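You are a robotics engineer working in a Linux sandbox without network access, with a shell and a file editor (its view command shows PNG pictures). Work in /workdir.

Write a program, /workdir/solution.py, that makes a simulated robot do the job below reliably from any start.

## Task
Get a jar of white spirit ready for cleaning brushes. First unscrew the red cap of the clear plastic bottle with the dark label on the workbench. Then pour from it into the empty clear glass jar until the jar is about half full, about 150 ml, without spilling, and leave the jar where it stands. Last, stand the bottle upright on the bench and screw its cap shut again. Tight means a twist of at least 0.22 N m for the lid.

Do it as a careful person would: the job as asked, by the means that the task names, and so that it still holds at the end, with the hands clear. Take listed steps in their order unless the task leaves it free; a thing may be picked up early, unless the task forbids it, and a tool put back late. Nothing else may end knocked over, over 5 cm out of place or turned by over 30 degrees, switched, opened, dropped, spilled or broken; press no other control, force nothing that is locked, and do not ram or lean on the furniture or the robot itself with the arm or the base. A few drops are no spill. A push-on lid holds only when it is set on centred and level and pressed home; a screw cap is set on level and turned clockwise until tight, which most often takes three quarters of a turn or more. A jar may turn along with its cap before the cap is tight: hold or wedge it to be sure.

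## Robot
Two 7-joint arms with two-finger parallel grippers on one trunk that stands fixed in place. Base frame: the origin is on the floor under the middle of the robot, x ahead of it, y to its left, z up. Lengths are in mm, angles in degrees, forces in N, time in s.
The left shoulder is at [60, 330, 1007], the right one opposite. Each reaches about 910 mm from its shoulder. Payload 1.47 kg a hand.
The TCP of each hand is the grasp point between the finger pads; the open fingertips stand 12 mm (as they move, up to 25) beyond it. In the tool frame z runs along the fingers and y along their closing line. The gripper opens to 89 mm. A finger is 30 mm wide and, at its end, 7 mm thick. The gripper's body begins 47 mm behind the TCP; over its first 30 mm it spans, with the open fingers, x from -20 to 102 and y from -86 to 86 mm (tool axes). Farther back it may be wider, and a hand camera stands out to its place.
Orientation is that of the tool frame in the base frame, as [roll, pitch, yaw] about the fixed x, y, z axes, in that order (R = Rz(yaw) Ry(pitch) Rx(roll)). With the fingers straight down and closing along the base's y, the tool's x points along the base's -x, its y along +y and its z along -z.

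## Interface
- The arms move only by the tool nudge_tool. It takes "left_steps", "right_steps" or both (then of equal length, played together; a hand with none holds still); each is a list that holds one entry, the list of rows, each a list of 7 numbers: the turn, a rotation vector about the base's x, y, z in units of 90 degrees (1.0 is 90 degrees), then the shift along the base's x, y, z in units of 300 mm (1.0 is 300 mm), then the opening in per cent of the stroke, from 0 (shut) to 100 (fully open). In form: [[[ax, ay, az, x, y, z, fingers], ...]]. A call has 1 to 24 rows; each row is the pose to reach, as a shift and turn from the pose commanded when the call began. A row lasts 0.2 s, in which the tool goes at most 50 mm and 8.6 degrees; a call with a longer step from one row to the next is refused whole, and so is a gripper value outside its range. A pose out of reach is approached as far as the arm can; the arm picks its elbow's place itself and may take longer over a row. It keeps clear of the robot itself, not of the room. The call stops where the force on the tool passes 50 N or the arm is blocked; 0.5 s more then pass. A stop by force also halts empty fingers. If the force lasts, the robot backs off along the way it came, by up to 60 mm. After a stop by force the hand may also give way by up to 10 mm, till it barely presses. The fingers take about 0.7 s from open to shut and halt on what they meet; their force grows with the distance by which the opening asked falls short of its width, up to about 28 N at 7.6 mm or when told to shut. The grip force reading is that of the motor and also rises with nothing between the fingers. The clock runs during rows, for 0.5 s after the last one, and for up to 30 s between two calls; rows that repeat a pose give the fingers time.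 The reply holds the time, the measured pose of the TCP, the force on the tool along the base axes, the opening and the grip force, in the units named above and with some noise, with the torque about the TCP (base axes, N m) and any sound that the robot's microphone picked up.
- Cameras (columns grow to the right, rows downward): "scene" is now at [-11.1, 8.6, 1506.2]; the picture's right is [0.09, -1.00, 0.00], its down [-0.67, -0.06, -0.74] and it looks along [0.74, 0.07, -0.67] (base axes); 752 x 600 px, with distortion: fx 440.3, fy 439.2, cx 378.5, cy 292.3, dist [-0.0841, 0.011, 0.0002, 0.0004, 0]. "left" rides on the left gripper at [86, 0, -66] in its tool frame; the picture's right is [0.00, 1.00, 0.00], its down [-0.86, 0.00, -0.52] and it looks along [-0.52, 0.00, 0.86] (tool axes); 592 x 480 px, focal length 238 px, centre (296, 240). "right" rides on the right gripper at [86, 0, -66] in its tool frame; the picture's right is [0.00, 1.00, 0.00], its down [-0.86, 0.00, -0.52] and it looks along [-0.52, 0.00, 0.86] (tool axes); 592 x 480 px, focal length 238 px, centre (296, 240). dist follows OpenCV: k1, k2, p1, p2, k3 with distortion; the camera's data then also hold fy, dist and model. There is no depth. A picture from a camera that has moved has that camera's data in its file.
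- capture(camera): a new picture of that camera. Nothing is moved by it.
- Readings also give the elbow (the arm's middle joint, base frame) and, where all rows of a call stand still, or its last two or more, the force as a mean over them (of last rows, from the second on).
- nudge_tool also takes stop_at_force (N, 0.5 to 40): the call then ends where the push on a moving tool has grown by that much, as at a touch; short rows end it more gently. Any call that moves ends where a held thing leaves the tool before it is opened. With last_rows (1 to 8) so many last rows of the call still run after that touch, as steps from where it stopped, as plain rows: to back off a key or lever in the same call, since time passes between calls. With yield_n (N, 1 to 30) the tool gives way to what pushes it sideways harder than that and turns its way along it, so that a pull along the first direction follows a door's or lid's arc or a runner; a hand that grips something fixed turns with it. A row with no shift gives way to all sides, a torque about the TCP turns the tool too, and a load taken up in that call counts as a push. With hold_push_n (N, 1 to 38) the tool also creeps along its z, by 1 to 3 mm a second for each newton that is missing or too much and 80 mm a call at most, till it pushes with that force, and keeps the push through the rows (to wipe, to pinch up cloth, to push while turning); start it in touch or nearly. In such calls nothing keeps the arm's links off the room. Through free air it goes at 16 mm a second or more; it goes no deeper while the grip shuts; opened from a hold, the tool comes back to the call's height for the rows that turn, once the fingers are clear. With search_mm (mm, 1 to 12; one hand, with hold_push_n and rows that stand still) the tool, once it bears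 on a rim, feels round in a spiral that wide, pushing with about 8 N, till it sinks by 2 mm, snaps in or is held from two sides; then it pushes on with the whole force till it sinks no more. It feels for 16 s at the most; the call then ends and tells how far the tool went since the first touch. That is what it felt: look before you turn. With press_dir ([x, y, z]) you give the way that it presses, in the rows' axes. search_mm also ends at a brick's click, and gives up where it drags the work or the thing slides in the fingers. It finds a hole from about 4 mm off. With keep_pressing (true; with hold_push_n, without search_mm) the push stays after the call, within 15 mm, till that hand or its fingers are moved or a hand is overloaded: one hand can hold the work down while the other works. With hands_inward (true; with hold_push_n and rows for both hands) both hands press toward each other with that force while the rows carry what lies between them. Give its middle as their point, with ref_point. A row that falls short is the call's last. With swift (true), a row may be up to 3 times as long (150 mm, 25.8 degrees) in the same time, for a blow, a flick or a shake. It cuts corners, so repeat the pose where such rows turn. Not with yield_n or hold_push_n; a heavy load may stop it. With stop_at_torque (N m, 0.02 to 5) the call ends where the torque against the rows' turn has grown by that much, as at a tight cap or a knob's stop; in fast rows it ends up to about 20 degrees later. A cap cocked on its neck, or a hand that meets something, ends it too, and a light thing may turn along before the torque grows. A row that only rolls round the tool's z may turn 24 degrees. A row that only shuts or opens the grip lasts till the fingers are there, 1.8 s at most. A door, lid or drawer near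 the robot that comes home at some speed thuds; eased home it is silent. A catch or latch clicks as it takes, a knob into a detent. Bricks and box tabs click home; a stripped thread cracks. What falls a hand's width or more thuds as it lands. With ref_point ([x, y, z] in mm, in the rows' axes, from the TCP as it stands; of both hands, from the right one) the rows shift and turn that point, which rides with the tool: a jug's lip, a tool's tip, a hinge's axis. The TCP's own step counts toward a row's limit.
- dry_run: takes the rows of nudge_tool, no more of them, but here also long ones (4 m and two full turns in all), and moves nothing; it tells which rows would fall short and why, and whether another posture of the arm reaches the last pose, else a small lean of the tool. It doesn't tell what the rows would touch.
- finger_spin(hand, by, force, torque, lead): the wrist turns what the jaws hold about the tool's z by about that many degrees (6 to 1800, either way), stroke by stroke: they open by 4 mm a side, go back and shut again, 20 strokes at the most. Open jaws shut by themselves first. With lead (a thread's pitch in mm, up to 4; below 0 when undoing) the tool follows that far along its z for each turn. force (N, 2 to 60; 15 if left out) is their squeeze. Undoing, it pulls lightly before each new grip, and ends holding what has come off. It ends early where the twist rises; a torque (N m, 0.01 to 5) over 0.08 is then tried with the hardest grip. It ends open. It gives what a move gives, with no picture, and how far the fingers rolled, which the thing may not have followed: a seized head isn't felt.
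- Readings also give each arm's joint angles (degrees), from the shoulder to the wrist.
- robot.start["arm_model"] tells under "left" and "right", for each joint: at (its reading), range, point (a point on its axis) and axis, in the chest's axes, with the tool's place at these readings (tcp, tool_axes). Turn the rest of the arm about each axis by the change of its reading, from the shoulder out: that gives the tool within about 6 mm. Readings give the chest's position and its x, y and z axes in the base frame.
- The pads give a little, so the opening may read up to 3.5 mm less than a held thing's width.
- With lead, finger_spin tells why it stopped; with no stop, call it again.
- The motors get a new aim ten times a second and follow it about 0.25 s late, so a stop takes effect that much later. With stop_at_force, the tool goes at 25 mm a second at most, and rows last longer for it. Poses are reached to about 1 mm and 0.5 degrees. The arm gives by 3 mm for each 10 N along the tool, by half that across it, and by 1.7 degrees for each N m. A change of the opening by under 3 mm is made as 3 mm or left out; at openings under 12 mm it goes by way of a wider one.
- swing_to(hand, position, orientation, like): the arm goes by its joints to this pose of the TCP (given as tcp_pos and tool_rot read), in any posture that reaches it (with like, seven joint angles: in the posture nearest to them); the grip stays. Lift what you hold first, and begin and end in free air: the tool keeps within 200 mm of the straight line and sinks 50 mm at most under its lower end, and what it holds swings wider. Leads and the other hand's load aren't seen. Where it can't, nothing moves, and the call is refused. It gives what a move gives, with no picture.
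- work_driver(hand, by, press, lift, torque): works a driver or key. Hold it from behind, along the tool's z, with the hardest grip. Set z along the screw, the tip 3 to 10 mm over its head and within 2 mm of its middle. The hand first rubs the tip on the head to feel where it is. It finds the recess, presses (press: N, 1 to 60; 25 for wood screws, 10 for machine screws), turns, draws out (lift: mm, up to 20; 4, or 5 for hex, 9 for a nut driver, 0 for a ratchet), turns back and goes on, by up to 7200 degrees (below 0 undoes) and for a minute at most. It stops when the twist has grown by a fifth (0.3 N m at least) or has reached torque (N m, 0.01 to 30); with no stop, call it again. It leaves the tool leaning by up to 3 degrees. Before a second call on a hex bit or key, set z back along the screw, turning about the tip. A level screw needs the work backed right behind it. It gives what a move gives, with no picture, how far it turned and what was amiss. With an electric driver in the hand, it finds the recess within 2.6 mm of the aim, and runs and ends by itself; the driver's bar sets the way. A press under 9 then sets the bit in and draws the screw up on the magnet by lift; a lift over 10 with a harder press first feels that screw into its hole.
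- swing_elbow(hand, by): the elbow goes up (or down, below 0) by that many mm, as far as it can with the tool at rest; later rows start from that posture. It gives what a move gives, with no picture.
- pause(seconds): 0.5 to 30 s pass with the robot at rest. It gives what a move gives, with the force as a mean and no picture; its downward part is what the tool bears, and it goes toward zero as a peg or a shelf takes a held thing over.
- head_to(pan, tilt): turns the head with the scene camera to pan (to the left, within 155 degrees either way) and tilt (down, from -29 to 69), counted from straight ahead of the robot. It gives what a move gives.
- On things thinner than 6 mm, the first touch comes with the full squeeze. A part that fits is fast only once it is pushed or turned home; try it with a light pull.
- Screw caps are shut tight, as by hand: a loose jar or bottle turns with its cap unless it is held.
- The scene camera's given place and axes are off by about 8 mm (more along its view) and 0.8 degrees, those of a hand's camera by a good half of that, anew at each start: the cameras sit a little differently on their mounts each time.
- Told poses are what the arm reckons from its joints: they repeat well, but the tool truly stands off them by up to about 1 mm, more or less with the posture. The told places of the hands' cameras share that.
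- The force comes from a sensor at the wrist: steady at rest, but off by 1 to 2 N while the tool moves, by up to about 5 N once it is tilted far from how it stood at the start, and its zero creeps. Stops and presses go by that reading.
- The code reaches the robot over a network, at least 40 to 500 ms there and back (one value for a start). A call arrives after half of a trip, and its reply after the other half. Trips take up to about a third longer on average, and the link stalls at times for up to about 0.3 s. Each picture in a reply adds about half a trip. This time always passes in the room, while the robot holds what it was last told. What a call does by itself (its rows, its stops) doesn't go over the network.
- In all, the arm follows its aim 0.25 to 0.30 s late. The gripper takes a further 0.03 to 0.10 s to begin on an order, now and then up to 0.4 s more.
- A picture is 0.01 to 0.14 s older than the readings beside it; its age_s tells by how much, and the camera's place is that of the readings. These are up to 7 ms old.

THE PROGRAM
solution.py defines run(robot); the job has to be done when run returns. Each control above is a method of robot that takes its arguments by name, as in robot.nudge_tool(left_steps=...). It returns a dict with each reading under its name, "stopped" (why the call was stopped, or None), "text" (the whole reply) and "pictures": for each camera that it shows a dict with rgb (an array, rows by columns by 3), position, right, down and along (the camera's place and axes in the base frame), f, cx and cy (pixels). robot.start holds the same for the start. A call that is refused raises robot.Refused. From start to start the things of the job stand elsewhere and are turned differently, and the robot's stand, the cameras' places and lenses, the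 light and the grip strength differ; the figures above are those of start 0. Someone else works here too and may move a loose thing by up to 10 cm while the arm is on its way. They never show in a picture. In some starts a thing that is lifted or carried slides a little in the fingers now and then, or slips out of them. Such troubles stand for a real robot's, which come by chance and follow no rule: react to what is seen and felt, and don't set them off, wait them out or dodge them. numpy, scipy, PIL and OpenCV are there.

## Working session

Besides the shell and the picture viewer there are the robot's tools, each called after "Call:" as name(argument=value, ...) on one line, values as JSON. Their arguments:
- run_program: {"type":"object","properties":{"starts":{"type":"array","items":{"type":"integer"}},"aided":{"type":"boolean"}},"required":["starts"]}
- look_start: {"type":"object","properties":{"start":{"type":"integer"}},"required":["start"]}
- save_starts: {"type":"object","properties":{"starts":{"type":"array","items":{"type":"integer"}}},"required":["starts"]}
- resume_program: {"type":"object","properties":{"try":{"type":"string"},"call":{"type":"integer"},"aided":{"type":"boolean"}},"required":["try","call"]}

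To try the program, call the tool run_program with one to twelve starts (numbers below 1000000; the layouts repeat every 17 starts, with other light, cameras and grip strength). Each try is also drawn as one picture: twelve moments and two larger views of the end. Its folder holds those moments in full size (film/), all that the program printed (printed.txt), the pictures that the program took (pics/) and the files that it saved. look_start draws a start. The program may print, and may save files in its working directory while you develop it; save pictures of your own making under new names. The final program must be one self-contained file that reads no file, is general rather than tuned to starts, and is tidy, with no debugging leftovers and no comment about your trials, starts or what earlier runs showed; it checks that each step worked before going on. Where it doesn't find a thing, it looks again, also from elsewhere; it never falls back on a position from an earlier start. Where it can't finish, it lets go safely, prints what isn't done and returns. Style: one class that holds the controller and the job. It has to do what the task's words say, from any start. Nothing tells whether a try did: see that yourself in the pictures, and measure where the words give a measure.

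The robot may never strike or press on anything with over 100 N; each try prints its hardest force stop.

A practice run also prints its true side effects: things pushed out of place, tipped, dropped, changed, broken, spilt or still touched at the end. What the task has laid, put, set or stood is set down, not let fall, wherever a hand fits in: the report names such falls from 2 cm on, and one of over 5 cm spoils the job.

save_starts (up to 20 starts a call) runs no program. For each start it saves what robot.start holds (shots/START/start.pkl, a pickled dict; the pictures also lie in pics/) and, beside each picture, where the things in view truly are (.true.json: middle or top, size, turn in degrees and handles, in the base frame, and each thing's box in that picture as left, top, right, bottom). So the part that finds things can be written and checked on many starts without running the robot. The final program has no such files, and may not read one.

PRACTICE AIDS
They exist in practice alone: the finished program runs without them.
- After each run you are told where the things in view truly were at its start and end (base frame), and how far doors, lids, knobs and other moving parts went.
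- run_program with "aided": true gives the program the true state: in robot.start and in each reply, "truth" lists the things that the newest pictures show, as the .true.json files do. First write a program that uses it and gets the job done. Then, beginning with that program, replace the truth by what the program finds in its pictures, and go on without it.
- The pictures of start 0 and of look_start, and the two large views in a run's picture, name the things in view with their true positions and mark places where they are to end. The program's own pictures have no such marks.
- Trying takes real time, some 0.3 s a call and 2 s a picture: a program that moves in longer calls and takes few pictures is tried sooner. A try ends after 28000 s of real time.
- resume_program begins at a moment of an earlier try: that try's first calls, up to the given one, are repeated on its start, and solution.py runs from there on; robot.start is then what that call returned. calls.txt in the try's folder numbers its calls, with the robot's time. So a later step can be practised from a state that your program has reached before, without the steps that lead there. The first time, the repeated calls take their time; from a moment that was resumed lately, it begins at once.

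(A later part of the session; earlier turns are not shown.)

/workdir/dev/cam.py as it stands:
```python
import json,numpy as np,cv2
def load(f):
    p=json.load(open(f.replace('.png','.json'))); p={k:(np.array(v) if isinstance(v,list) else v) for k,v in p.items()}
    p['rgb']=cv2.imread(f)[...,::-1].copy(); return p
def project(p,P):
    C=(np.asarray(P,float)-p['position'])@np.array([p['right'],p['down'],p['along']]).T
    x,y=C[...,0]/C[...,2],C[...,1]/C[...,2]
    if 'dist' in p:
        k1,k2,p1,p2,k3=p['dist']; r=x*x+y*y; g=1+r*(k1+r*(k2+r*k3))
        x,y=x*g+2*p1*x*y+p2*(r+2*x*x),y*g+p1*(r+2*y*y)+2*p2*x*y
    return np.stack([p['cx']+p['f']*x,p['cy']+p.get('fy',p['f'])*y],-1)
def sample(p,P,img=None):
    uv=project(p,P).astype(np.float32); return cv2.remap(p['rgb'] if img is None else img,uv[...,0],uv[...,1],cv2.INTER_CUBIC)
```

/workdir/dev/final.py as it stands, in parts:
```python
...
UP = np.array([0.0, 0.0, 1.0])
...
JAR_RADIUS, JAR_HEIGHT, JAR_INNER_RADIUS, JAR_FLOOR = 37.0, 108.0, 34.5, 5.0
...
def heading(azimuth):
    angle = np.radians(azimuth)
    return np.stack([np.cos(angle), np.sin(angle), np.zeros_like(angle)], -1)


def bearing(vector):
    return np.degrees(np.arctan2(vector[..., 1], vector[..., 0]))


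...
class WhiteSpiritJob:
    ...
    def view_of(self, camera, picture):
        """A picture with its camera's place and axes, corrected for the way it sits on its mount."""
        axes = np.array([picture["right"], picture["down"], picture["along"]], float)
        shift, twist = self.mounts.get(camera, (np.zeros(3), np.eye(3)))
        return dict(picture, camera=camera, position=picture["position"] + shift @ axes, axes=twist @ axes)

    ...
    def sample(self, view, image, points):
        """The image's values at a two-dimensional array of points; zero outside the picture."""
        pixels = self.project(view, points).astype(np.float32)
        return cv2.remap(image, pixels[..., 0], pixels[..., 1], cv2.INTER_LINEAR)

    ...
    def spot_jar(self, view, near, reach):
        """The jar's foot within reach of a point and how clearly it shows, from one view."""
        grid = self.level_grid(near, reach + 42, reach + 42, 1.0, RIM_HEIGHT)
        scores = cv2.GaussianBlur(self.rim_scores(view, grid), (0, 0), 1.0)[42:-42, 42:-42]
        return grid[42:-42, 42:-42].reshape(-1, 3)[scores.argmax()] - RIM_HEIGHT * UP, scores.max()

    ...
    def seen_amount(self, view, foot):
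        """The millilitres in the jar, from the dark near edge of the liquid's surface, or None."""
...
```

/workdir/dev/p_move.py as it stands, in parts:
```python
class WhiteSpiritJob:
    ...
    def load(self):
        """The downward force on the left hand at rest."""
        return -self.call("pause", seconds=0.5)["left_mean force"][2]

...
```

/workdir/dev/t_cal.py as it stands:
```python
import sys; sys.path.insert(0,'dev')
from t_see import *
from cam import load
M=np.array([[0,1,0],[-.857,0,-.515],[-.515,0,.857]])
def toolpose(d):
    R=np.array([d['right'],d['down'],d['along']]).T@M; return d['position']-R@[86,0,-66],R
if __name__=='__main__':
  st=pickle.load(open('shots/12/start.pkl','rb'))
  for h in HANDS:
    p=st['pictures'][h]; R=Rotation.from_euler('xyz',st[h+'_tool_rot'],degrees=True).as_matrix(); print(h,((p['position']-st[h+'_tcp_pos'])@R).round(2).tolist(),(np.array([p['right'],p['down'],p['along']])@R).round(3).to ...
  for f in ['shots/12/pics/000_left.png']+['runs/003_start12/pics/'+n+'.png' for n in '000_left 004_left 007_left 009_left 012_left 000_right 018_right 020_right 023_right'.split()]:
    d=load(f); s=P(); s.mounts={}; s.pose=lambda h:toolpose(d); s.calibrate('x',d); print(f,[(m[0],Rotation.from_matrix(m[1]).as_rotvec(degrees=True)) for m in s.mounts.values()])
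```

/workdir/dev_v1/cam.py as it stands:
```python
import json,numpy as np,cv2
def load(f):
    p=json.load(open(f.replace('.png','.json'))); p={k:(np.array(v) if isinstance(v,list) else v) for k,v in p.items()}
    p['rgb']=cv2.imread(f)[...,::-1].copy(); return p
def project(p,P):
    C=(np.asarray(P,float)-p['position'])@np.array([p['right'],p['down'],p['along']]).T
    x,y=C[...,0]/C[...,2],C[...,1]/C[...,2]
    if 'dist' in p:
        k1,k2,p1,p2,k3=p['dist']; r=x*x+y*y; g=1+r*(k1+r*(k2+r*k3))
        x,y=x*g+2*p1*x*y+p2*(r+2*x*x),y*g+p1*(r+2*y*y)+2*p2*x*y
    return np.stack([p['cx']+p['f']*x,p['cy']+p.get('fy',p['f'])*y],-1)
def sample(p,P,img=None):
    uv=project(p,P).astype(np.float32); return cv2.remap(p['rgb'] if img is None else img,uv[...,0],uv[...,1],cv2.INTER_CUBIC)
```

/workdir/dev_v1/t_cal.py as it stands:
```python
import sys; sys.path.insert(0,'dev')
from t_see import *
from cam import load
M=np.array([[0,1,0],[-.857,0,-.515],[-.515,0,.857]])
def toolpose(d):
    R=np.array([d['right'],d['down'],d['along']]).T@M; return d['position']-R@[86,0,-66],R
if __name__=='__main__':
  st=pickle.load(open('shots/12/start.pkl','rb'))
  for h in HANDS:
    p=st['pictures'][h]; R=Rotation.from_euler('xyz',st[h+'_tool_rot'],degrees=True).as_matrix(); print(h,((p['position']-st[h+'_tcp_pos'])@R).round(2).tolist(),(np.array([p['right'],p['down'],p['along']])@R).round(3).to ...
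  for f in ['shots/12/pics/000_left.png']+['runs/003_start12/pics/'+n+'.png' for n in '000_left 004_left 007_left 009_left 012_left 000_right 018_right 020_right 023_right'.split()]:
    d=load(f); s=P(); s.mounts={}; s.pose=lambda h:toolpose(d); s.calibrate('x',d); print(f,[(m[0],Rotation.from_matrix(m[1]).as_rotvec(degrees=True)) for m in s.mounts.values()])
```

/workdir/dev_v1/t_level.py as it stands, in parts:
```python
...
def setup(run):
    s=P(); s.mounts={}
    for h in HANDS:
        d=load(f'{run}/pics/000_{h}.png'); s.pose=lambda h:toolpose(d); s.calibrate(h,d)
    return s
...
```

```bash
cd /workdir && grep -h "lift_bottle" runs/010_start*/printed.txt runs/009*/printed.txt; ls runs/010_start2/pics | grep png | tr '\n' ' '; cat dev/t_level.py; cat dev/mont.py
```

```text
    lift_bottle (407, 85.2)
    lift_bottle (451, 84.0)
    lift_bottle (418, 84.9)
    lift_bottle (392, 85.6)
    lift_bottle (426, 84.7)
    lift_bottle (382, 85.9)
    lift_bottle (417, 84.9)
    lift_bottle (396, 85.5)
    lift_bottle (400, 85.4)
    lift_bottle (405, 85.3)
    lift_bottle (395, 85.6)
    lift_bottle (393, 85.6)
000_left.png 000_right.png 000_scene.png 007_right.png 008_scene.png 011_right.png 013_right.png 016_scene.png 026_right.png 029_right.png 031_scene.png 032_right.png 034_left.png 037_right.png 043_right.png 050_left.png 051_right.png 058_left.png 061_left.png 062_scene.png 064_right.png 070_scene.png 072_scene.png 074_scene.png 076_scene.png 078_scene.png 080_scene.png 082_scene.png 084_scene.png 086_scene.png 088_scene.png 091_scene.png 092_right.png 093_scene.png 097_left.png 103_left.png 106_left.png 108_right.png 118_right.png import sys,re; sys.path.insert(0,'dev')
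from t_cal import *
from PIL import Image
def setup(run):
    s=P(); s.mounts={}
    for h in HANDS:
        d=load(f'{run}/pics/000_{h}.png'); s.pose=lambda h:toolpose(d); s.calibrate(h,d)
    return s
def unwrap(s,v,levels=np.arange(0,100,.5)):
    "rows: level (top=high); columns: angle round the jar's inner wall, 0 = nearest to the camera"
    a=bearing(v['position']-s.jar)+np.arange(-180,180,2.)
    pts=s.jar+levels[::-1,None,None]*UP+JAR_INNER_RADIUS*heading(a)[None]
    return s.sample(v,v['rgb'],pts)
if __name__=='__main__':
    run=sys.argv[1]; s=setup(run); J=np.array(list(map(float,sys.argv[2].split(','))))
    s.bench=J[2]; ims=[]
    for n in sys.argv[3:]:
        v=s.view_of('right',load(f'{run}/pics/{n}_right.png')); s.jar=J; j,q=s.spot_jar(v,J,20); s.jar=j
        print(n,j,round(float(q),2),s.seen_amount(v))
        u=unwrap(s,v); u[::20,:6]=(255,0,0); ims.append(u)
    while len(ims)%3: ims.append(0*u)
    Image.fromarray(np.vstack([np.hstack(ims[i:i+3]) for i in range(0,len(ims),3)])).resize((540*2,len(ims)//3*400),Image.LANCZOS).save('/tmp/a.png')
import sys,glob
from PIL import Image, ImageDraw
def mont(files,out='/tmp/a.png',cols=3,scale=1.0,crop=None):
    ims=[Image.open(f).convert('RGB') for f in files]
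    if crop: ims=[i.crop(crop) for i in ims]
    w=int(min(i.width for i in ims)*scale); h=int(min(i.height for i in ims)*scale)
    M=Image.new('RGB',(w*cols,h*((len(ims)+cols-1)//cols)))
    for k,(i,f) in enumerate(zip(ims,files)):
        i=i.resize((w,h),Image.LANCZOS); ImageDraw.Draw(i).text((3,3),f.split('/')[-1],fill=(0,255,255)); M.paste(i,(w*(k%cols),h*(k//cols)))
    M.save(out)
if __name__=='__main__':
    import argparse
    a=argparse.ArgumentParser(); a.add_argument('f',nargs='+'); a.add_argument('-o',default='/tmp/a.png'); a.add_argument('-c',type=int,default=3); a.add_argument('-s',type=float,default=1); a.add_argument('-k')
    a=a.parse_args(); mont(a.f,a.o,a.c,a.s,tuple(map(int,a.k.split(','))) if a.k else None)
```

```bash
cd /workdir && python3 dev/mont.py runs/010_start2/pics/0{62,70,76,82,88,91}_scene.png -c 3 -s 1.6 -k 120,200,420,440
```

```text
(no output)
```

View /tmp/a.png

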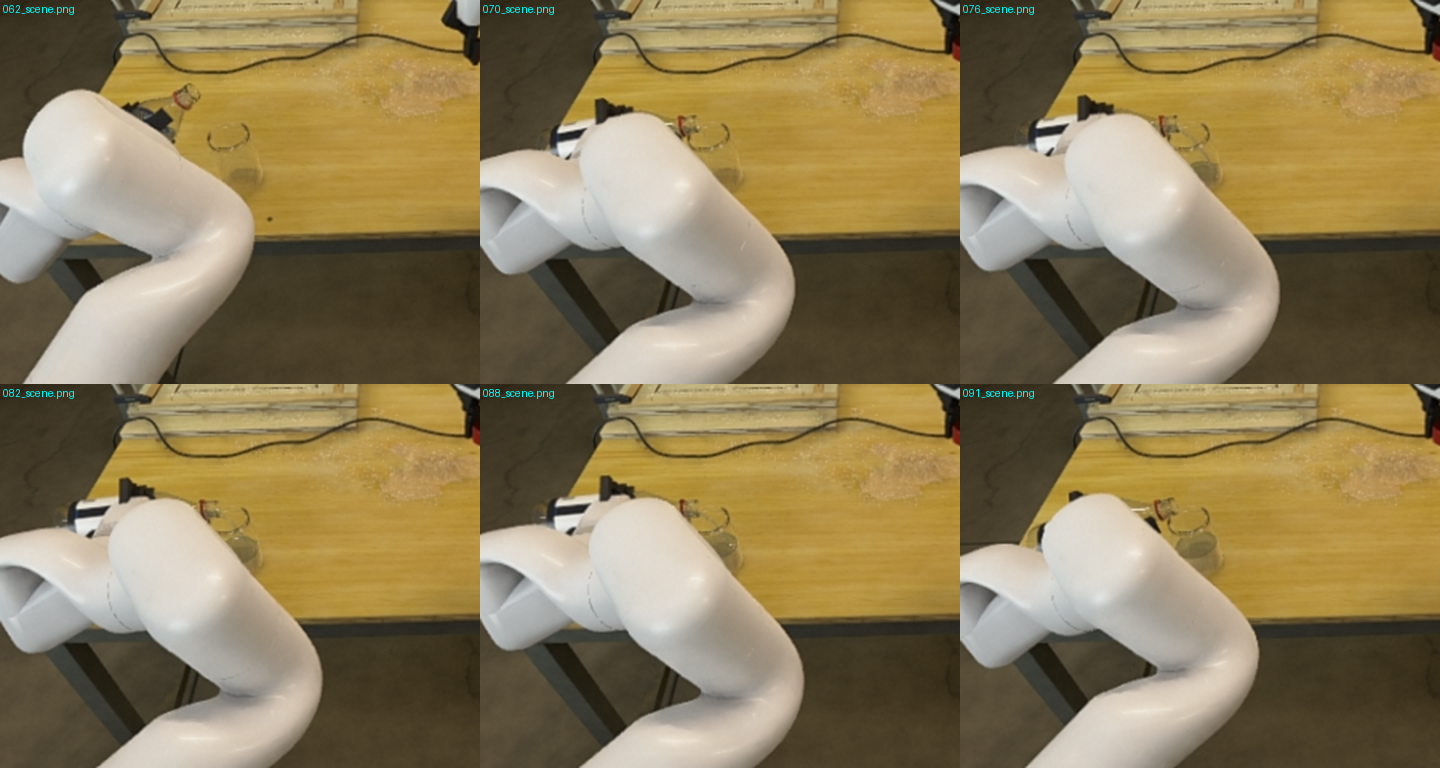

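```bash
cd /workdir && for s in 10 11 15 16 3 8 14 5; do echo "=== $s"; grep -E "seen_amount|DEV w|capture scene|lift_bottle" runs/010_start$s/printed.txt | sed -E 's/ TRUE.*//; s/\[[0-9]+s\]//; s/capture scene//' | tr '\n' ' ' | sed -E 's/ +/ /g; s/seen_amount//g; s/, .tilt.,/@/g'; echo; done; ls runs/ | tail -30; cat runs/010_start4/calls.txt | head -5
```

```text
=== 10
#6 t=14.4 #13 t=24.6 #25 t=43.1 lift_bottle (451, 84.0) #51 t=104.0 #58 t=114.8  (None@ 84.5) #60 t=115.8  (None@ 85.3) #62 t=116.8  (None@ 86.2) #64 t=117.8  (None@ 87.1) #66 t=118.8  (None@ 88.0) #68 t=119.8  (None@ 88.9) #70 t=120.8  (None@ 89.8) #72 t=121.8  (76.8@ 90.7) #74 t=122.8  (98.2@ 90.7) #77 t=126.1  (123.4@ 75.0) DEV weighed 157 seen 123.42955225635538 #79 t=126.1 
=== 11
#6 t=16.0 #13 t=25.8 #25 t=42.0 lift_bottle (418, 84.9) #51 t=103.9 #58 t=115.5  (None@ 85.4) #60 t=116.7  (None@ 86.1) #62 t=117.8  (None@ 87.2) #64 t=118.9  (23.4@ 88.2) #66 t=120.1  (43.8@ 88.7) #68 t=121.3  (56.2@ 88.7) #70 t=122.4  (72.6@ 89.1) #72 t=123.6  (84.2@ 89.5) #74 t=124.8  (98.9@ 90.0) #76 t=125.9  (111.3@ 90.5) #78 t=127.1  (127.2@ 90.8) #80 t=128.2  (139.5@ 90.8) #83 t=131.5  (152.7@ 75.9) DEV weighed 188 seen 152.66767590494337 #85 t=131.5 
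=== 15
#6 t=14.1 #13 t=24.3 #25 t=43.0 lift_bottle (426, 84.7) #51 t=109.5 #58 t=122.5  (None@ 85.2) #60 t=123.7  (None@ 86.1) #62 t=125.3  (None@ 87.2) #64 t=126.7  (23.9@ 88.6) #66 t=128.0  (43.7@ 89.4) #68 t=129.3  (68.7@ 89.7) #70 t=130.6  (86.9@ 89.9) #72 t=131.9  (103.4@ 90.2) #74 t=133.2  (117.4@ 90.5) #76 t=134.5  (123.2@ 90.5) #78 t=135.8  (137.6@ 90.9) #81 t=140.3  (155.0@ 75.7) DEV weighed 179 seen 154.99749894059053 #83 t=140.3 
=== 16
#6 t=13.4 #12 t=23.5 lift_bottle (382, 85.9) #38 t=83.3 #45 t=93.2  (None@ 86.4) #47 t=94.2  (None@ 87.1) #49 t=95.2  (None@ 88.0) #51 t=96.1  (27.1@ 88.9) #53 t=97.1  (46.0@ 89.2) #55 t=98.1  (64.4@ 89.2) #57 t=99.1  (74.4@ 89.2) #59 t=100.0  (83.7@ 89.5) #61 t=101.0  (90.1@ 90.0) #63 t=102.0  (102.2@ 90.5) #65 t=102.9  (112.0@ 91.0) #67 t=103.9  (129.4@ 91.2) #69 t=104.9  (138.7@ 91.2) #72 t=107.7  (149.3@ 76.9) DEV weighed 174 seen 149.28362932938083 #74 t=107.7 
=== 3
#6 t=14.2 #13 t=24.2 #25 t=42.8 lift_bottle (396, 85.5) 
=== 8
#6 t=14.5 #12 t=24.4 lift_bottle (393, 85.6) 
=== 14
#6 t=15.8 #13 t=25.5 #25 t=42.5 lift_bottle (392, 85.6) 
=== 5
#6 t=14.7 #13 t=27.8 #25 t=49.7 #29 t=57.4 #33 t=65.1 lift_bottle (405, 85.3) #59 t=134.5 
002_start0
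003_start12
004_start12
005_start12
008_start14
008_start15
008_start4
008_start9
009_start0
009_start11
009_start15
009_start16
009_start3
009_start5
009_start7
009_start8
010_start0
010_start10
010_start11
010_start14
010_start15
010_start16
010_start2
010_start3
010_start4
010_start5
010_start7
010_start8
1 3.1 s nudge_tool
2 4.6 s nudge_tool
3 11.2 s swing_to
4 16.6 s swing_to
5 17.0 s capture
```

```bash
cd /workdir && sed -n 86,146p runs/010_start4/printed.txt | grep -E "TRUE|seen_amount" | sed -E 's/\[[0-9]+s\]//' | cut -c1-170; grep -E "TRUE|seen_amount" runs/010_start10/printed.txt | sed -n 14,40p | cut -c1-170
```

```text
#54  t=136.9 capture right TRUE bottle=[695, 138, 919]/54 sh jar=[658, 14, 834]/0 lid=[651, -229, 1071]/2
#59  t=145.4 capture scene TRUE bottle=[694, 140, 910]/85 sh jar=[658, 14, 834]/0 lid=[651, -229, 1071]/2
    seen_amount (None, 'tilt', 85.9)
#61  t=147.2 capture scene TRUE bottle=[694, 139, 912]/86 sh jar=[658, 14, 834]/0 lid=[651, -229, 1071]/2
    seen_amount (None, 'tilt', 87.0)
#63  t=149.1 capture scene TRUE bottle=[694, 139, 914]/88 sh jar=[658, 14, 834]/0 lid=[651, -229, 1071]/2
    seen_amount (None, 'tilt', 88.5)
#65  t=151.0 capture scene TRUE bottle=[694, 139, 916]/89 sh jar=[658, 14, 834]/0 lid=[651, -229, 1071]/2
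    seen_amount (38.5, 'tilt', 90.0)
#67  t=152.9 capture scene TRUE bottle=[693, 139, 918]/90 sh jar=[658, 14, 834]/0 lid=[651, -229, 1071]/2
    seen_amount (71.5, 'tilt', 90.9)
#69  t=154.8 capture scene TRUE bottle=[693, 139, 918]/90 sh jar=[658, 14, 834]/0 lid=[651, -229, 1071]/2
    seen_amount (106.1, 'tilt', 90.9)
#72  t=159.9 capture scene TRUE bottle=[695, 138, 895]/74 sh jar=[658, 14, 834]/0 lid=[651, -229, 1071]/2
    seen_amount (128.8, 'tilt', 76.4)
#73  t=159.9 capture right TRUE bottle=[695, 138, 895]/74 sh jar=[658, 14, 834]/0 lid=[651, -229, 1071]/2
#74  t=159.9 capture scene TRUE bottle=[695, 138, 895]/74 sh jar=[658, 14, 834]/0 lid=[651, -229, 1071]/2
#76  t=163.2 capture right TRUE bottle=[695, 138, 895]/74 sh jar=[658, 14, 834]/0 lid=[651, -229, 1071]/2
#81  t=169.9 capture scene TRUE bottle=[696, 139, 915]/87 sh jar=[658, 14, 834]/0 lid=[651, -229, 1071]/2
    seen_amount (129.1, 'tilt', 89.4)
#83  t=171.8 capture scene TRUE bottle=[696, 139, 917]/88 sh jar=[658, 14, 834]/0 lid=[651, -229, 1071]/2
    seen_amount (129.3, 'tilt', 90.5)
#85  t=173.6 capture scene TRUE bottle=[695, 138, 920]/89 sh jar=[658, 14, 834]/0 lid=[651, -229, 1071]/2
    seen_amount (122.9, 'tilt', 92.0)
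#87  t=175.6 capture scene TRUE bottle=[695, 138, 923]/91 sh jar=[658, 14, 834]/0 lid=[651, -229, 1071]/2
    seen_amount (131.0, 'tilt', 93.5)
#89  t=177.6 capture scene TRUE bottle=[695, 137, 927]/93 sh jar=[658, 14, 834]/0 lid=[651, -229, 1071]/2
    seen_amount (162.3, 'tilt', 95.0)
#92  t=181.6 capture scene TRUE bottle=[695, 139, 901]/78 sh jar=[658, 14, 834]/0 lid=[651, -229, 1071]/2
    seen_amount (178.8, 'tilt', 79.9)
#93  t=181.6 capture right TRUE bottle=[695, 139, 901]/78 sh jar=[658, 14, 834]/0 lid=[651, -229, 1071]/2
#94  t=181.6 capture scene TRUE bottle=[695, 139, 901]/78 sh jar=[658, 14, 834]/0 lid=[651, -229, 1071]/2
#42 [2s] t=91.9 capture right TRUE bottle=[651, -220, 901]/0 sh jar=[624, 236, 834]/0 lid=[651, -221, 1069]/1 pencil=[800, -620, 784]/0
#48 [2s] t=100.8 capture left TRUE bottle=[614, 378, 1047]/0 sh jar=[624, 236, 834]/0 lid=[651, -220, 1069]/1
#50 [3s] t=104.0 capture left TRUE bottle=[615, 362, 916]/55 sh jar=[624, 236, 834]/0 lid=[651, -221, 1069]/1
#51 [3s] t=104.0 capture scene TRUE bottle=[615, 362, 916]/55 sh jar=[624, 236, 834]/0 lid=[651, -221, 1069]/1
#53 [1s] t=108.4 capture right TRUE bottle=[615, 362, 917]/55 sh jar=[624, 236, 834]/0 lid=[650, -220, 1073]/0
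#58 [8s] t=114.8 capture scene TRUE bottle=[615, 365, 907]/84 sh jar=[624, 236, 834]/0 lid=[650, -220, 1073]/0
    seen_amount (None, 'tilt', 84.5)
#60 [7s] t=115.8 capture scene TRUE bottle=[615, 364, 908]/85 sh jar=[624, 236, 834]/0 lid=[650, -220, 1073]/0
    seen_amount (None, 'tilt', 85.3)
#62 [8s] t=116.8 capture scene TRUE bottle=[615, 364, 910]/86 sh jar=[624, 236, 834]/0 lid=[650, -220, 1073]/0
    seen_amount (None, 'tilt', 86.2)
#64 [9s] t=117.8 capture scene TRUE bottle=[614, 365, 911]/87 sh jar=[624, 236, 834]/0 lid=[650, -220, 1073]/0
    seen_amount (None, 'tilt', 87.1)
#66 [9s] t=118.8 capture scene TRUE bottle=[615, 364, 913]/88 sh jar=[624, 236, 834]/0 lid=[650, -220, 1073]/0
    seen_amount (None, 'tilt', 88.0)
#68 [7s] t=119.8 capture scene TRUE bottle=[615, 364, 914]/89 sh jar=[624, 236, 834]/0 lid=[650, -220, 1073]/0
    seen_amount (None, 'tilt', 88.9)
#70 [8s] t=120.8 capture scene TRUE bottle=[614, 364, 916]/90 sh jar=[624, 236, 834]/0 lid=[650, -220, 1073]/0
    seen_amount (None, 'tilt', 89.8)
#72 [8s] t=121.8 capture scene TRUE bottle=[615, 364, 917]/91 sh jar=[624, 236, 834]/0 lid=[650, -220, 1073]/0
    seen_amount (76.8, 'tilt', 90.7)
#74 [7s] t=122.8 capture scene TRUE bottle=[615, 364, 918]/91 sh jar=[624, 236, 834]/0 lid=[650, -220, 1073]/0
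    seen_amount (98.2, 'tilt', 90.7)
#77 [4s] t=126.1 capture scene TRUE bottle=[615, 362, 893]/75 sh jar=[624, 236, 834]/0 lid=[650, -220, 1073]/0
    seen_amount (123.4, 'tilt', 75.0)
#78 [3s] t=126.1 capture right TRUE bottle=[615, 362, 893]/75 sh jar=[624, 236, 834]/0 lid=[650, -220, 1073]/0
#79 [3s] t=126.1 capture scene TRUE bottle=[615, 362, 893]/75 sh jar=[624, 236, 834]/0 lid=[650, -220, 1073]/0
```

```bash
cd /workdir && grep -h finger_spin runs/010_start{0,2,4}/printed.txt | sed -E 's/q=\[[^]]*\]//' | cut -c1-420; ls runs/010_start5 runs/010_start5/pics | tr '\n' ' '; tail -30 runs/010_start5/printed.txt | cut -c1-250
```

```text
#40 [64s] t=100.1 finger_spin right p=[651.0, -230.3, 1033.8] F=[-0.1, 0.0, 0.1] w=74.9/33.9  STOP: it has come off its thread and is still held {'fingers rolled': -361.0, 'strokes': 4}
#100 [39s] t=202.0 finger_spin right p=[650.2, -229.5, 1031.9] F=[-0.22, -0.17, 0.47] w=75.2/51.2  STOP: the twist at the wrist rose to the torque asked for {'fingers rolled': 261.0, 'strokes': 3}
#38 [76s] t=92.6 finger_spin right p=[623.4, -118.7, 1035.7] F=[-0.3, 0.3, -0.2] w=73.0/34.6  STOP: it has come off its thread and is still held {'fingers rolled': -361.0, 'strokes': 4}
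#99 [37s] t=180.8 finger_spin right p=[634.1, -124.4, 1033.2] F=[-0.15, 0.36, -0.08] w=73.0/51.7  STOP: the twist at the wrist rose to the torque asked for {'fingers rolled': 259.0, 'strokes': 3}
#38 [81s] t=111.0 finger_spin right p=[651.2, -228.5, 1033.9] F=[0.3, -0.3, 0.4] w=73.3/33.6  STOP: it has come off its thread and is still held {'fingers rolled': -331.0, 'strokes': 4}
#114 [43s] t=246.3 finger_spin right p=[666.9, -240.2, 1031.0] F=[-0.04, -0.27, 0.92] w=73.0/51.2  STOP: the twist at the wrist rose to the torque asked for {'fingers rolled': 260.0, 'strokes': 3}
runs/010_start5: calls.txt film film.png pics printed.txt solution.py  runs/010_start5/pics: 000_left.json 000_left.png 000_right.json 000_right.png 000_scene.json 000_scene.png 006_right.json 006_right.png 007_scene.json 007_scene.png 010_right.json 010_right.png 012_right.json 012_right.png 016_scene.json 016_scene.png 026_right.json 026_right.png 029_right.json 029_right.png 031_scene.json 031_scene.png 033_right.json 033_right.png 036_scene.json 036_scene.png 038_right.json 038_right.png 041_scene.json 041_scene.png 042_right.json 042_right.png 045_left.json 045_left.png 047_right.json 047_right.png 053_right.json 053_right.png 061_left.json 061_left.png 062_right.json 062_right.png 069_left.json 069_left.png 072_left.json 072_left.png 073_scene.json 073_scene.png 078_left.json 078_left.png 084_left.json 084_left.png 087_left.json 087_left.png 090_right.json 090_right.png #63 [6s] t=145.4 capture left TRUE bottle=[508, -31, 1051]/3 sh jar=[547, 304, 834]/0 lid=[796, -136, 791]/0
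    find_mouth (True, array([103.9,   2.2,  -5.4]))
#64 [13s] t=150.2 nudge_tool left p=[626.8, -123.4, 937.4] F=[0.4, 0.6, -1.5] w=72.8/0.0 q=[51, 55, -18, 102, 2, -65, 13]
#65 [4s] t=151.4 nudge_tool left p=[626.8, -123.5, 927.8] F=[0.6, 0.7, -1.3] w=72.8/0.0 q=[51, 56, -17, 101, 3, -66, 13]
#66 [8s] t=153.6 nudge_tool left p=[626.7, -123.9, 919.5] F=[0.6, 0.6, 1.4] w=72.8/0.0 q=[51, 58, -17, 101, 3, -66, 13] STOP: stopped in row 6 (left hand): the force on the tool changed by as much as was asked
#67 [6s] t=155.4 nudge_tool left p=[626.7, -124.0, 919.4] F=[0.33, 0.71, 1.69] w=88.4/0.0 q=[51, 58, -17, 101, 3, -66, 13]
#68 [3s] t=155.4 capture left TRUE bottle=[633, -129, 901]/0 sh jar=[547, 304, 834]/0 lid=[796, -136, 791]/0
    find_mouth (True, array([103.5,   1.6,   7. ]))
    find_neck [ 631.  -129.7  779.9]
#69 [4s] t=157.5 nudge_tool left p=[630.8, -130.3, 909.9] F=[0.3, 0.5, 1.6] w=88.4/0.0 q=[51, 60, -17, 98, 4, -66, 13]
#70 [4s] t=159.3 nudge_tool left p=[631.2, -129.5, 910.6] F=[0.4, 1.17, 2.93] w=73.3/0.0 q=[51, 60, -17, 98, 4, -66, 13]
#71 [3s] t=159.3 capture left TRUE bottle=[633, -131, 902]/1 sh jar=[547, 304, 834]/0 lid=[796, -136, 791]/0
    find_mouth (True, array([112.3,   2.9,   2.2]))
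    find_neck [ 630.9 -133.1  779.9]
#72 [5s] t=161.9 nudge_tool right p=[621.9, -120.5, 1081.6] F=[0.3, 0.2, 0.5] w=73.3/0.0 q=[-12, 40, 62, 58, -36, 99, -161]
#73 [4s] t=161.9 capture right TRUE bottle=[633, -131, 902]/1 sh jar=[547, 304, 834]/0 lid=[796, -136, 791]/0
    cap_offset None
#74 [5s] t=164.3 nudge_tool right p=[632.2, -131.1, 1052.3] F=[0.3, 0.0, 0.2] w=73.3/0.0 q=[-16, 41, 63, 63, -36, 95, -164]
#75 [6s] t=166.3 nudge_tool right p=[632.2, -130.8, 1047.4] F=[0.2, 0.2, 0.6] w=73.3/0.0 q=[-16, 41, 63, 64, -36, 94, -164] STOP: stopped in row 5 (right hand): the force on the tool changed by as much as was asked
#76 [71s] t=183.8 nudge_tool right p=[633.7, -130.7, 1047.1] F=[0.03, 0.16, 8.17] w=72.8/0.0 q=[-16, 41, 62, 64, -35, 93, -166] {'the right tool went since the first touch': [1.0, 0.1, -0.1]}
#77 [7s] t=185.4 nudge_tool right p=[634.0, -132.4, 1070.8] F=[0.6, 0.1, 0.4] w=72.8/0.0 q=[-13, 41, 60, 58, -35, 98, -166]
Not done: closing the bottle, as the cap does not go onto the neck.
#78 [5s] t=187.2 nudge_tool right p=[633.9, -132.4, 1071.7] F=[0.15, 0.01, 0.45] w=72.8/53.2 q=[-12, 41, 60, 58, -35, 98, -166]
#79 [11s] t=190.6 nudge_tool right p=[634.3, -132.7, 1071.6] F=[0.1, 0.3, 0.5] w=72.8/53.2 q=[1, 32, 30, 59, -15, 92, 12]
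#80 [8s] t=193.3 nudge_tool right p=[520.0, -281.9, 1184.2] F=[-0.3, 0.6, 0.5] w=72.8/88.7 q=[-17, -30, 14, 125, 29, 50, -34]
#81 [3s] t=194.8 nudge_tool left p=[631.2, -129.5, 910.2] F=[0.23, 0.66, 1.8] w=88.4/88.7 q=[50, 60, -17, 98, 4, -66, 13]
#82 [5s] t=196.6 nudge_tool left p=[576.7, -85.3, 910.2] F=[0.5, 0.7, 1.8] w=88.4/88.7 q=[52, 53, -16, 115, 4, -76, 12]
#83 [8s] t=201.3 nudge_tool left p=[680.6, 400.6, 1190.8] F=[1.2, 1.1, 2.4] w=88.4/88.7 q=[28, 8, -45, 127, -22, -46, 22]
The jar holds about 0 ml.
real end 13:47:13                                                                                                                                                                                                                                         
```

```bash
cd /workdir && ls runs/010_start5/film runs/009_start16/film; python3 dev/mont.py runs/010_start5/pics/090_right.png runs/010_start5/pics/078_left.png runs/010_start5/pics/062_right.png runs/010_start5/pics/073_scene.png -c 2 -s 1.2; grep -h "lid=" runs/009_start16/printed.txt | tail -2 | cut -c1-200
```

```text
runs/009_start16/film:
00_0s.png
01_9s.png
02_23s.png
03_28s.png
04_71s.png
05_75s.png
06_89s.png
07_95s.png
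08_107s.png
09_113s.png
10_130s.png
11_135s.png

runs/010_start5/film:
00_0s.png
01_16s.png
02_28s.png
03_39s.png
04_50s.png
05_65s.png
06_71s.png
07_116s.png
08_134s.png
09_145s.png
10_184s.png
11_202s.png
#81 [2s] t=115.2 capture right TRUE bottle=[667, 108, 923]/93 sh jar=[621, -13, 834]/0 lid=[470, -103, 948]/58
#84 [2s] t=117.7 capture right TRUE bottle=[667, 108, 899]/79 sh jar=[621, -13, 834]/0 lid=[470, -103, 948]/58
```

View /tmp/a.png

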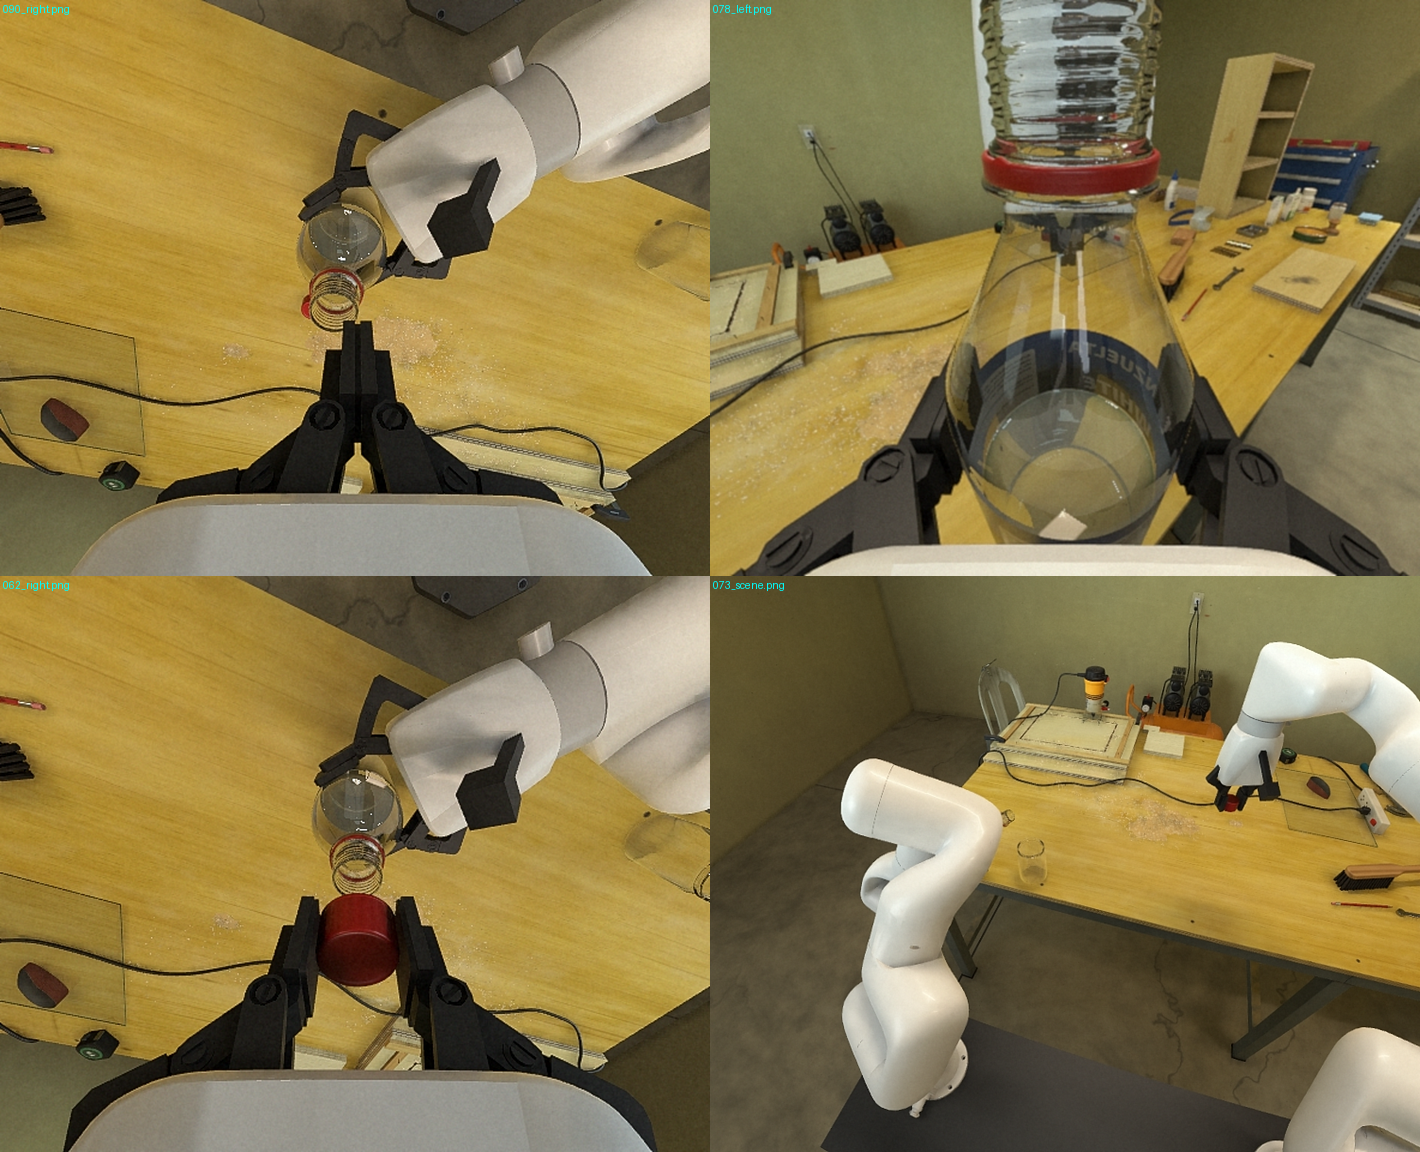

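```bash
cd /workdir && cat dev/t_cal.py | head -30; cat > dev/t_wall.py <<'EOF'
import sys,re; sys.path.insert(0,'dev')
from t_level import *
for st in map(int,sys.argv[2:]):
    run=f'runs/{sys.argv[1]}_start{st}'; s=setup(run); txt=open(run+'/printed.txt').read()
    J=np.array(eval(re.search(r'jar=(\[[^]]*\])',txt).group(1)),float); J[2]=780; s.bench=780; s.jar=J
    n=len(re.findall('seen_amount',txt)); sc=sorted(glob.glob(run+'/pics/*scene.png'))
    v=s.view_of('scene',load(sc[-n-2])); foot,q=s.spot_jar(v,J,60); out=[]
    for f in sc[-n-2:]:
        view=s.view_of('scene',load(f)); rgb=view['rgb'].astype(np.float32)
        arc=(JAR_RADIUS+10)*heading(bearing(view["position"]-foot)+np.arange(-60,61,10))
        pts=foot+arc+np.arange(0,70,8)[:,None,None]*UP
        w=s.sample(view,(rgb[...,2]>0.7*rgb[...,0]).astype(np.float32),pts).mean()
        a=s.seen_amount(view,foot)
        out.append(f"{w:.2f}/{'-' if a is None else int(a)}/{s.spot_jar(view,foot,10)[1]:.2f}")
    print(st,round(float(q),2),' '.join(out))
EOF
python3 dev/t_wall.py 010 0 2 4 7 10 11 15 16
```

```text
import sys; sys.path.insert(0,'dev')
from t_see import *
from cam import load
M=np.array([[0,1,0],[-.857,0,-.515],[-.515,0,.857]])
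def toolpose(d):
    R=np.array([d['right'],d['down'],d['along']]).T@M; return d['position']-R@[86,0,-66],R
if __name__=='__main__':
  st=pickle.load(open('shots/12/start.pkl','rb'))
  for h in HANDS:
    p=st['pictures'][h]; R=Rotation.from_euler('xyz',st[h+'_tool_rot'],degrees=True).as_matrix(); print(h,((p['position']-st[h+'_tcp_pos'])@R).round(2).tolist(),(np.array([p['right'],p['down'],p['along']])@R).round(3).tolist(),p['f'],p['cx'],p['cy'])
  for f in ['shots/12/pics/000_left.png']+['runs/003_start12/pics/'+n+'.png' for n in '000_left 004_left 007_left 009_left 012_left 000_right 018_right 020_right 023_right'.split()]:
    d=load(f); s=P(); s.mounts={}; s.pose=lambda h:toolpose(d); s.calibrate('x',d); print(f,[(m[0],Rotation.from_matrix(m[1]).as_rotvec(degrees=True)) for m in s.mounts.values()])
0 0.55 0.00/-/0.55 0.00/-/0.53 0.00/-/0.55 0.01/-/0.52 0.00/36/0.52 0.00/74/0.51 0.00/94/0.49 0.00/109/0.50 0.00/125/0.47 0.00/140/0.49 0.00/149/0.53 0.00/149/0.52
2 0.46 0.18/-/0.46 0.46/-/0.39 0.47/-/0.38 0.49/-/0.35 0.50/-/0.33 0.50/-/0.33 0.53/-/0.31 0.52/-/0.32 0.52/-/0.31 0.53/-/0.31 0.54/-/0.31 0.34/144/0.46 0.34/144/0.47
4 0.38 0.00/-/0.38 0.00/-/0.36 0.00/-/0.35 0.00/34/0.37 0.00/66/0.34 0.00/101/0.37 0.00/123/0.47 0.00/124/0.48 0.00/124/0.37 0.00/124/0.37 0.00/118/0.31 0.00/125/0.31 0.00/157/0.28 0.00/174/0.32 0.00/181/0.32
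7 0.43 0.00/-/0.43 0.21/-/0.35 0.22/-/0.35 0.27/-/0.36 0.26/52/0.37 0.29/82/0.37 0.29/103/0.38 0.29/118/0.40 0.29/126/0.40 0.29/137/0.38 0.09/151/0.41 0.09/151/0.40
10 0.53 0.19/-/0.53 0.25/-/0.43 0.27/-/0.41 0.24/-/0.40 0.28/-/0.39 0.25/-/0.40 0.23/-/0.40 0.27/-/0.41 0.28/71/0.40 0.28/93/0.41 0.33/118/0.54 0.32/118/0.55
11 0.54 0.00/-/0.54 0.00/-/0.46 0.00/-/0.44 0.00/-/0.42 0.00/22/0.41 0.00/41/0.42 0.00/53/0.42 0.00/70/0.45 0.00/81/0.42 0.00/96/0.42 0.00/108/0.41 0.00/125/0.42 0.00/137/0.41 0.00/150/0.52 0.00/150/0.52
15 0.52 0.00/-/0.52 0.00/-/0.51 0.00/-/0.52 0.00/-/0.52 0.00/22/0.52 0.00/40/0.51 0.00/65/0.51 0.00/83/0.49 0.00/100/0.50 0.00/114/0.46 0.00/120/0.42 0.00/134/0.44 0.00/151/0.48 0.00/151/0.48
16 0.45 0.00/-/0.45 0.00/-/0.44 0.00/-/0.44 0.00/-/0.44 0.00/26/0.45 0.00/44/0.46 0.00/62/0.45 0.00/72/0.47 0.00/81/0.48 0.00/88/0.46 0.00/100/0.44 0.00/109/0.47 0.00/127/0.48 0.00/136/0.46 0.00/146/0.42 0.00/147/0.42
```

```bash
cd /workdir && cat > dev/t_flow.py <<'EOF'
import numpy as np
rng=np.random.default_rng(0)
def sim(div,lo,hi,lead,cap,V=0,start=None,TARGET=152):
    k=rng.uniform(26,38); tau=rng.uniform(2,4); cyc=rng.uniform(.95,2.2); th0=rng.uniform(0,4); th=-1 if start is None else th0+V/k+start
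    def go(dt,th,V):
        h=k*(th-th0)-V
        return V+max(h,0)*(1-np.exp(-dt/tau))
    am=[V]*2; step=0; n=0
    while n<70:
        n+=1
        V=go(cyc*.55,th,V); th+=step
        if rng.random()<0.01: th0+=rng.choice([-1.5,1.5])
        V=go(cyc*.45*rng.uniform(.8,1.5),th,V)
        a=V+rng.normal()*2.5 if V>22 else 0
        am.append(a); gain=max(am[-1]-am[-3],0)/2
        if a+lead*gain>=TARGET: break
        w=np.clip((TARGET-a)/div,lo,hi); step=np.clip((2*w-gain)/33,0,cap)
    return go(cyc*.55+.1,th,V),n
for p in [(4,6,18,1.1,1.2),(5,6,16,1.1,1.0),(5,7,16,1.1,1.0),(6,6,15,1.1,1.0),(4,6,14,1.1,1.0)]:
    for kw in ({},dict(V=125,start=-1)):
        r=np.array([sim(*p,**kw) for _ in range(3000)]); print(p,kw,np.percentile(r[:,0],[0.5,5,50,95,99.5]).round(),r[:,1].mean().round(1))
EOF
python3 dev/t_flow.py
```

```text
(4, 6, 18, 1.1, 1.2) {} [133. 139. 150. 159. 170.] 15.0
(4, 6, 18, 1.1, 1.2) {'V': 125, 'start': -1} [142. 145. 151. 159. 168.] 7.6
(5, 6, 16, 1.1, 1.0) {} [135. 143. 151. 160. 171.] 17.5
(5, 6, 16, 1.1, 1.0) {'V': 125, 'start': -1} [142. 145. 151. 159. 174.] 8.1
(5, 7, 16, 1.1, 1.0) {} [136. 143. 152. 160. 170.] 16.9
(5, 7, 16, 1.1, 1.0) {'V': 125, 'start': -1} [142. 145. 152. 160. 173.] 7.1
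(6, 6, 15, 1.1, 1.0) {} [138. 143. 151. 159. 170.] 19.1
(6, 6, 15, 1.1, 1.0) {'V': 125, 'start': -1} [141. 145. 151. 159. 171.] 8.1
(4, 6, 14, 1.1, 1.0) {} [133. 139. 150. 159. 171.] 17.4
(4, 6, 14, 1.1, 1.0) {'V': 125, 'start': -1} [141. 145. 151. 158. 172.] 7.5
```

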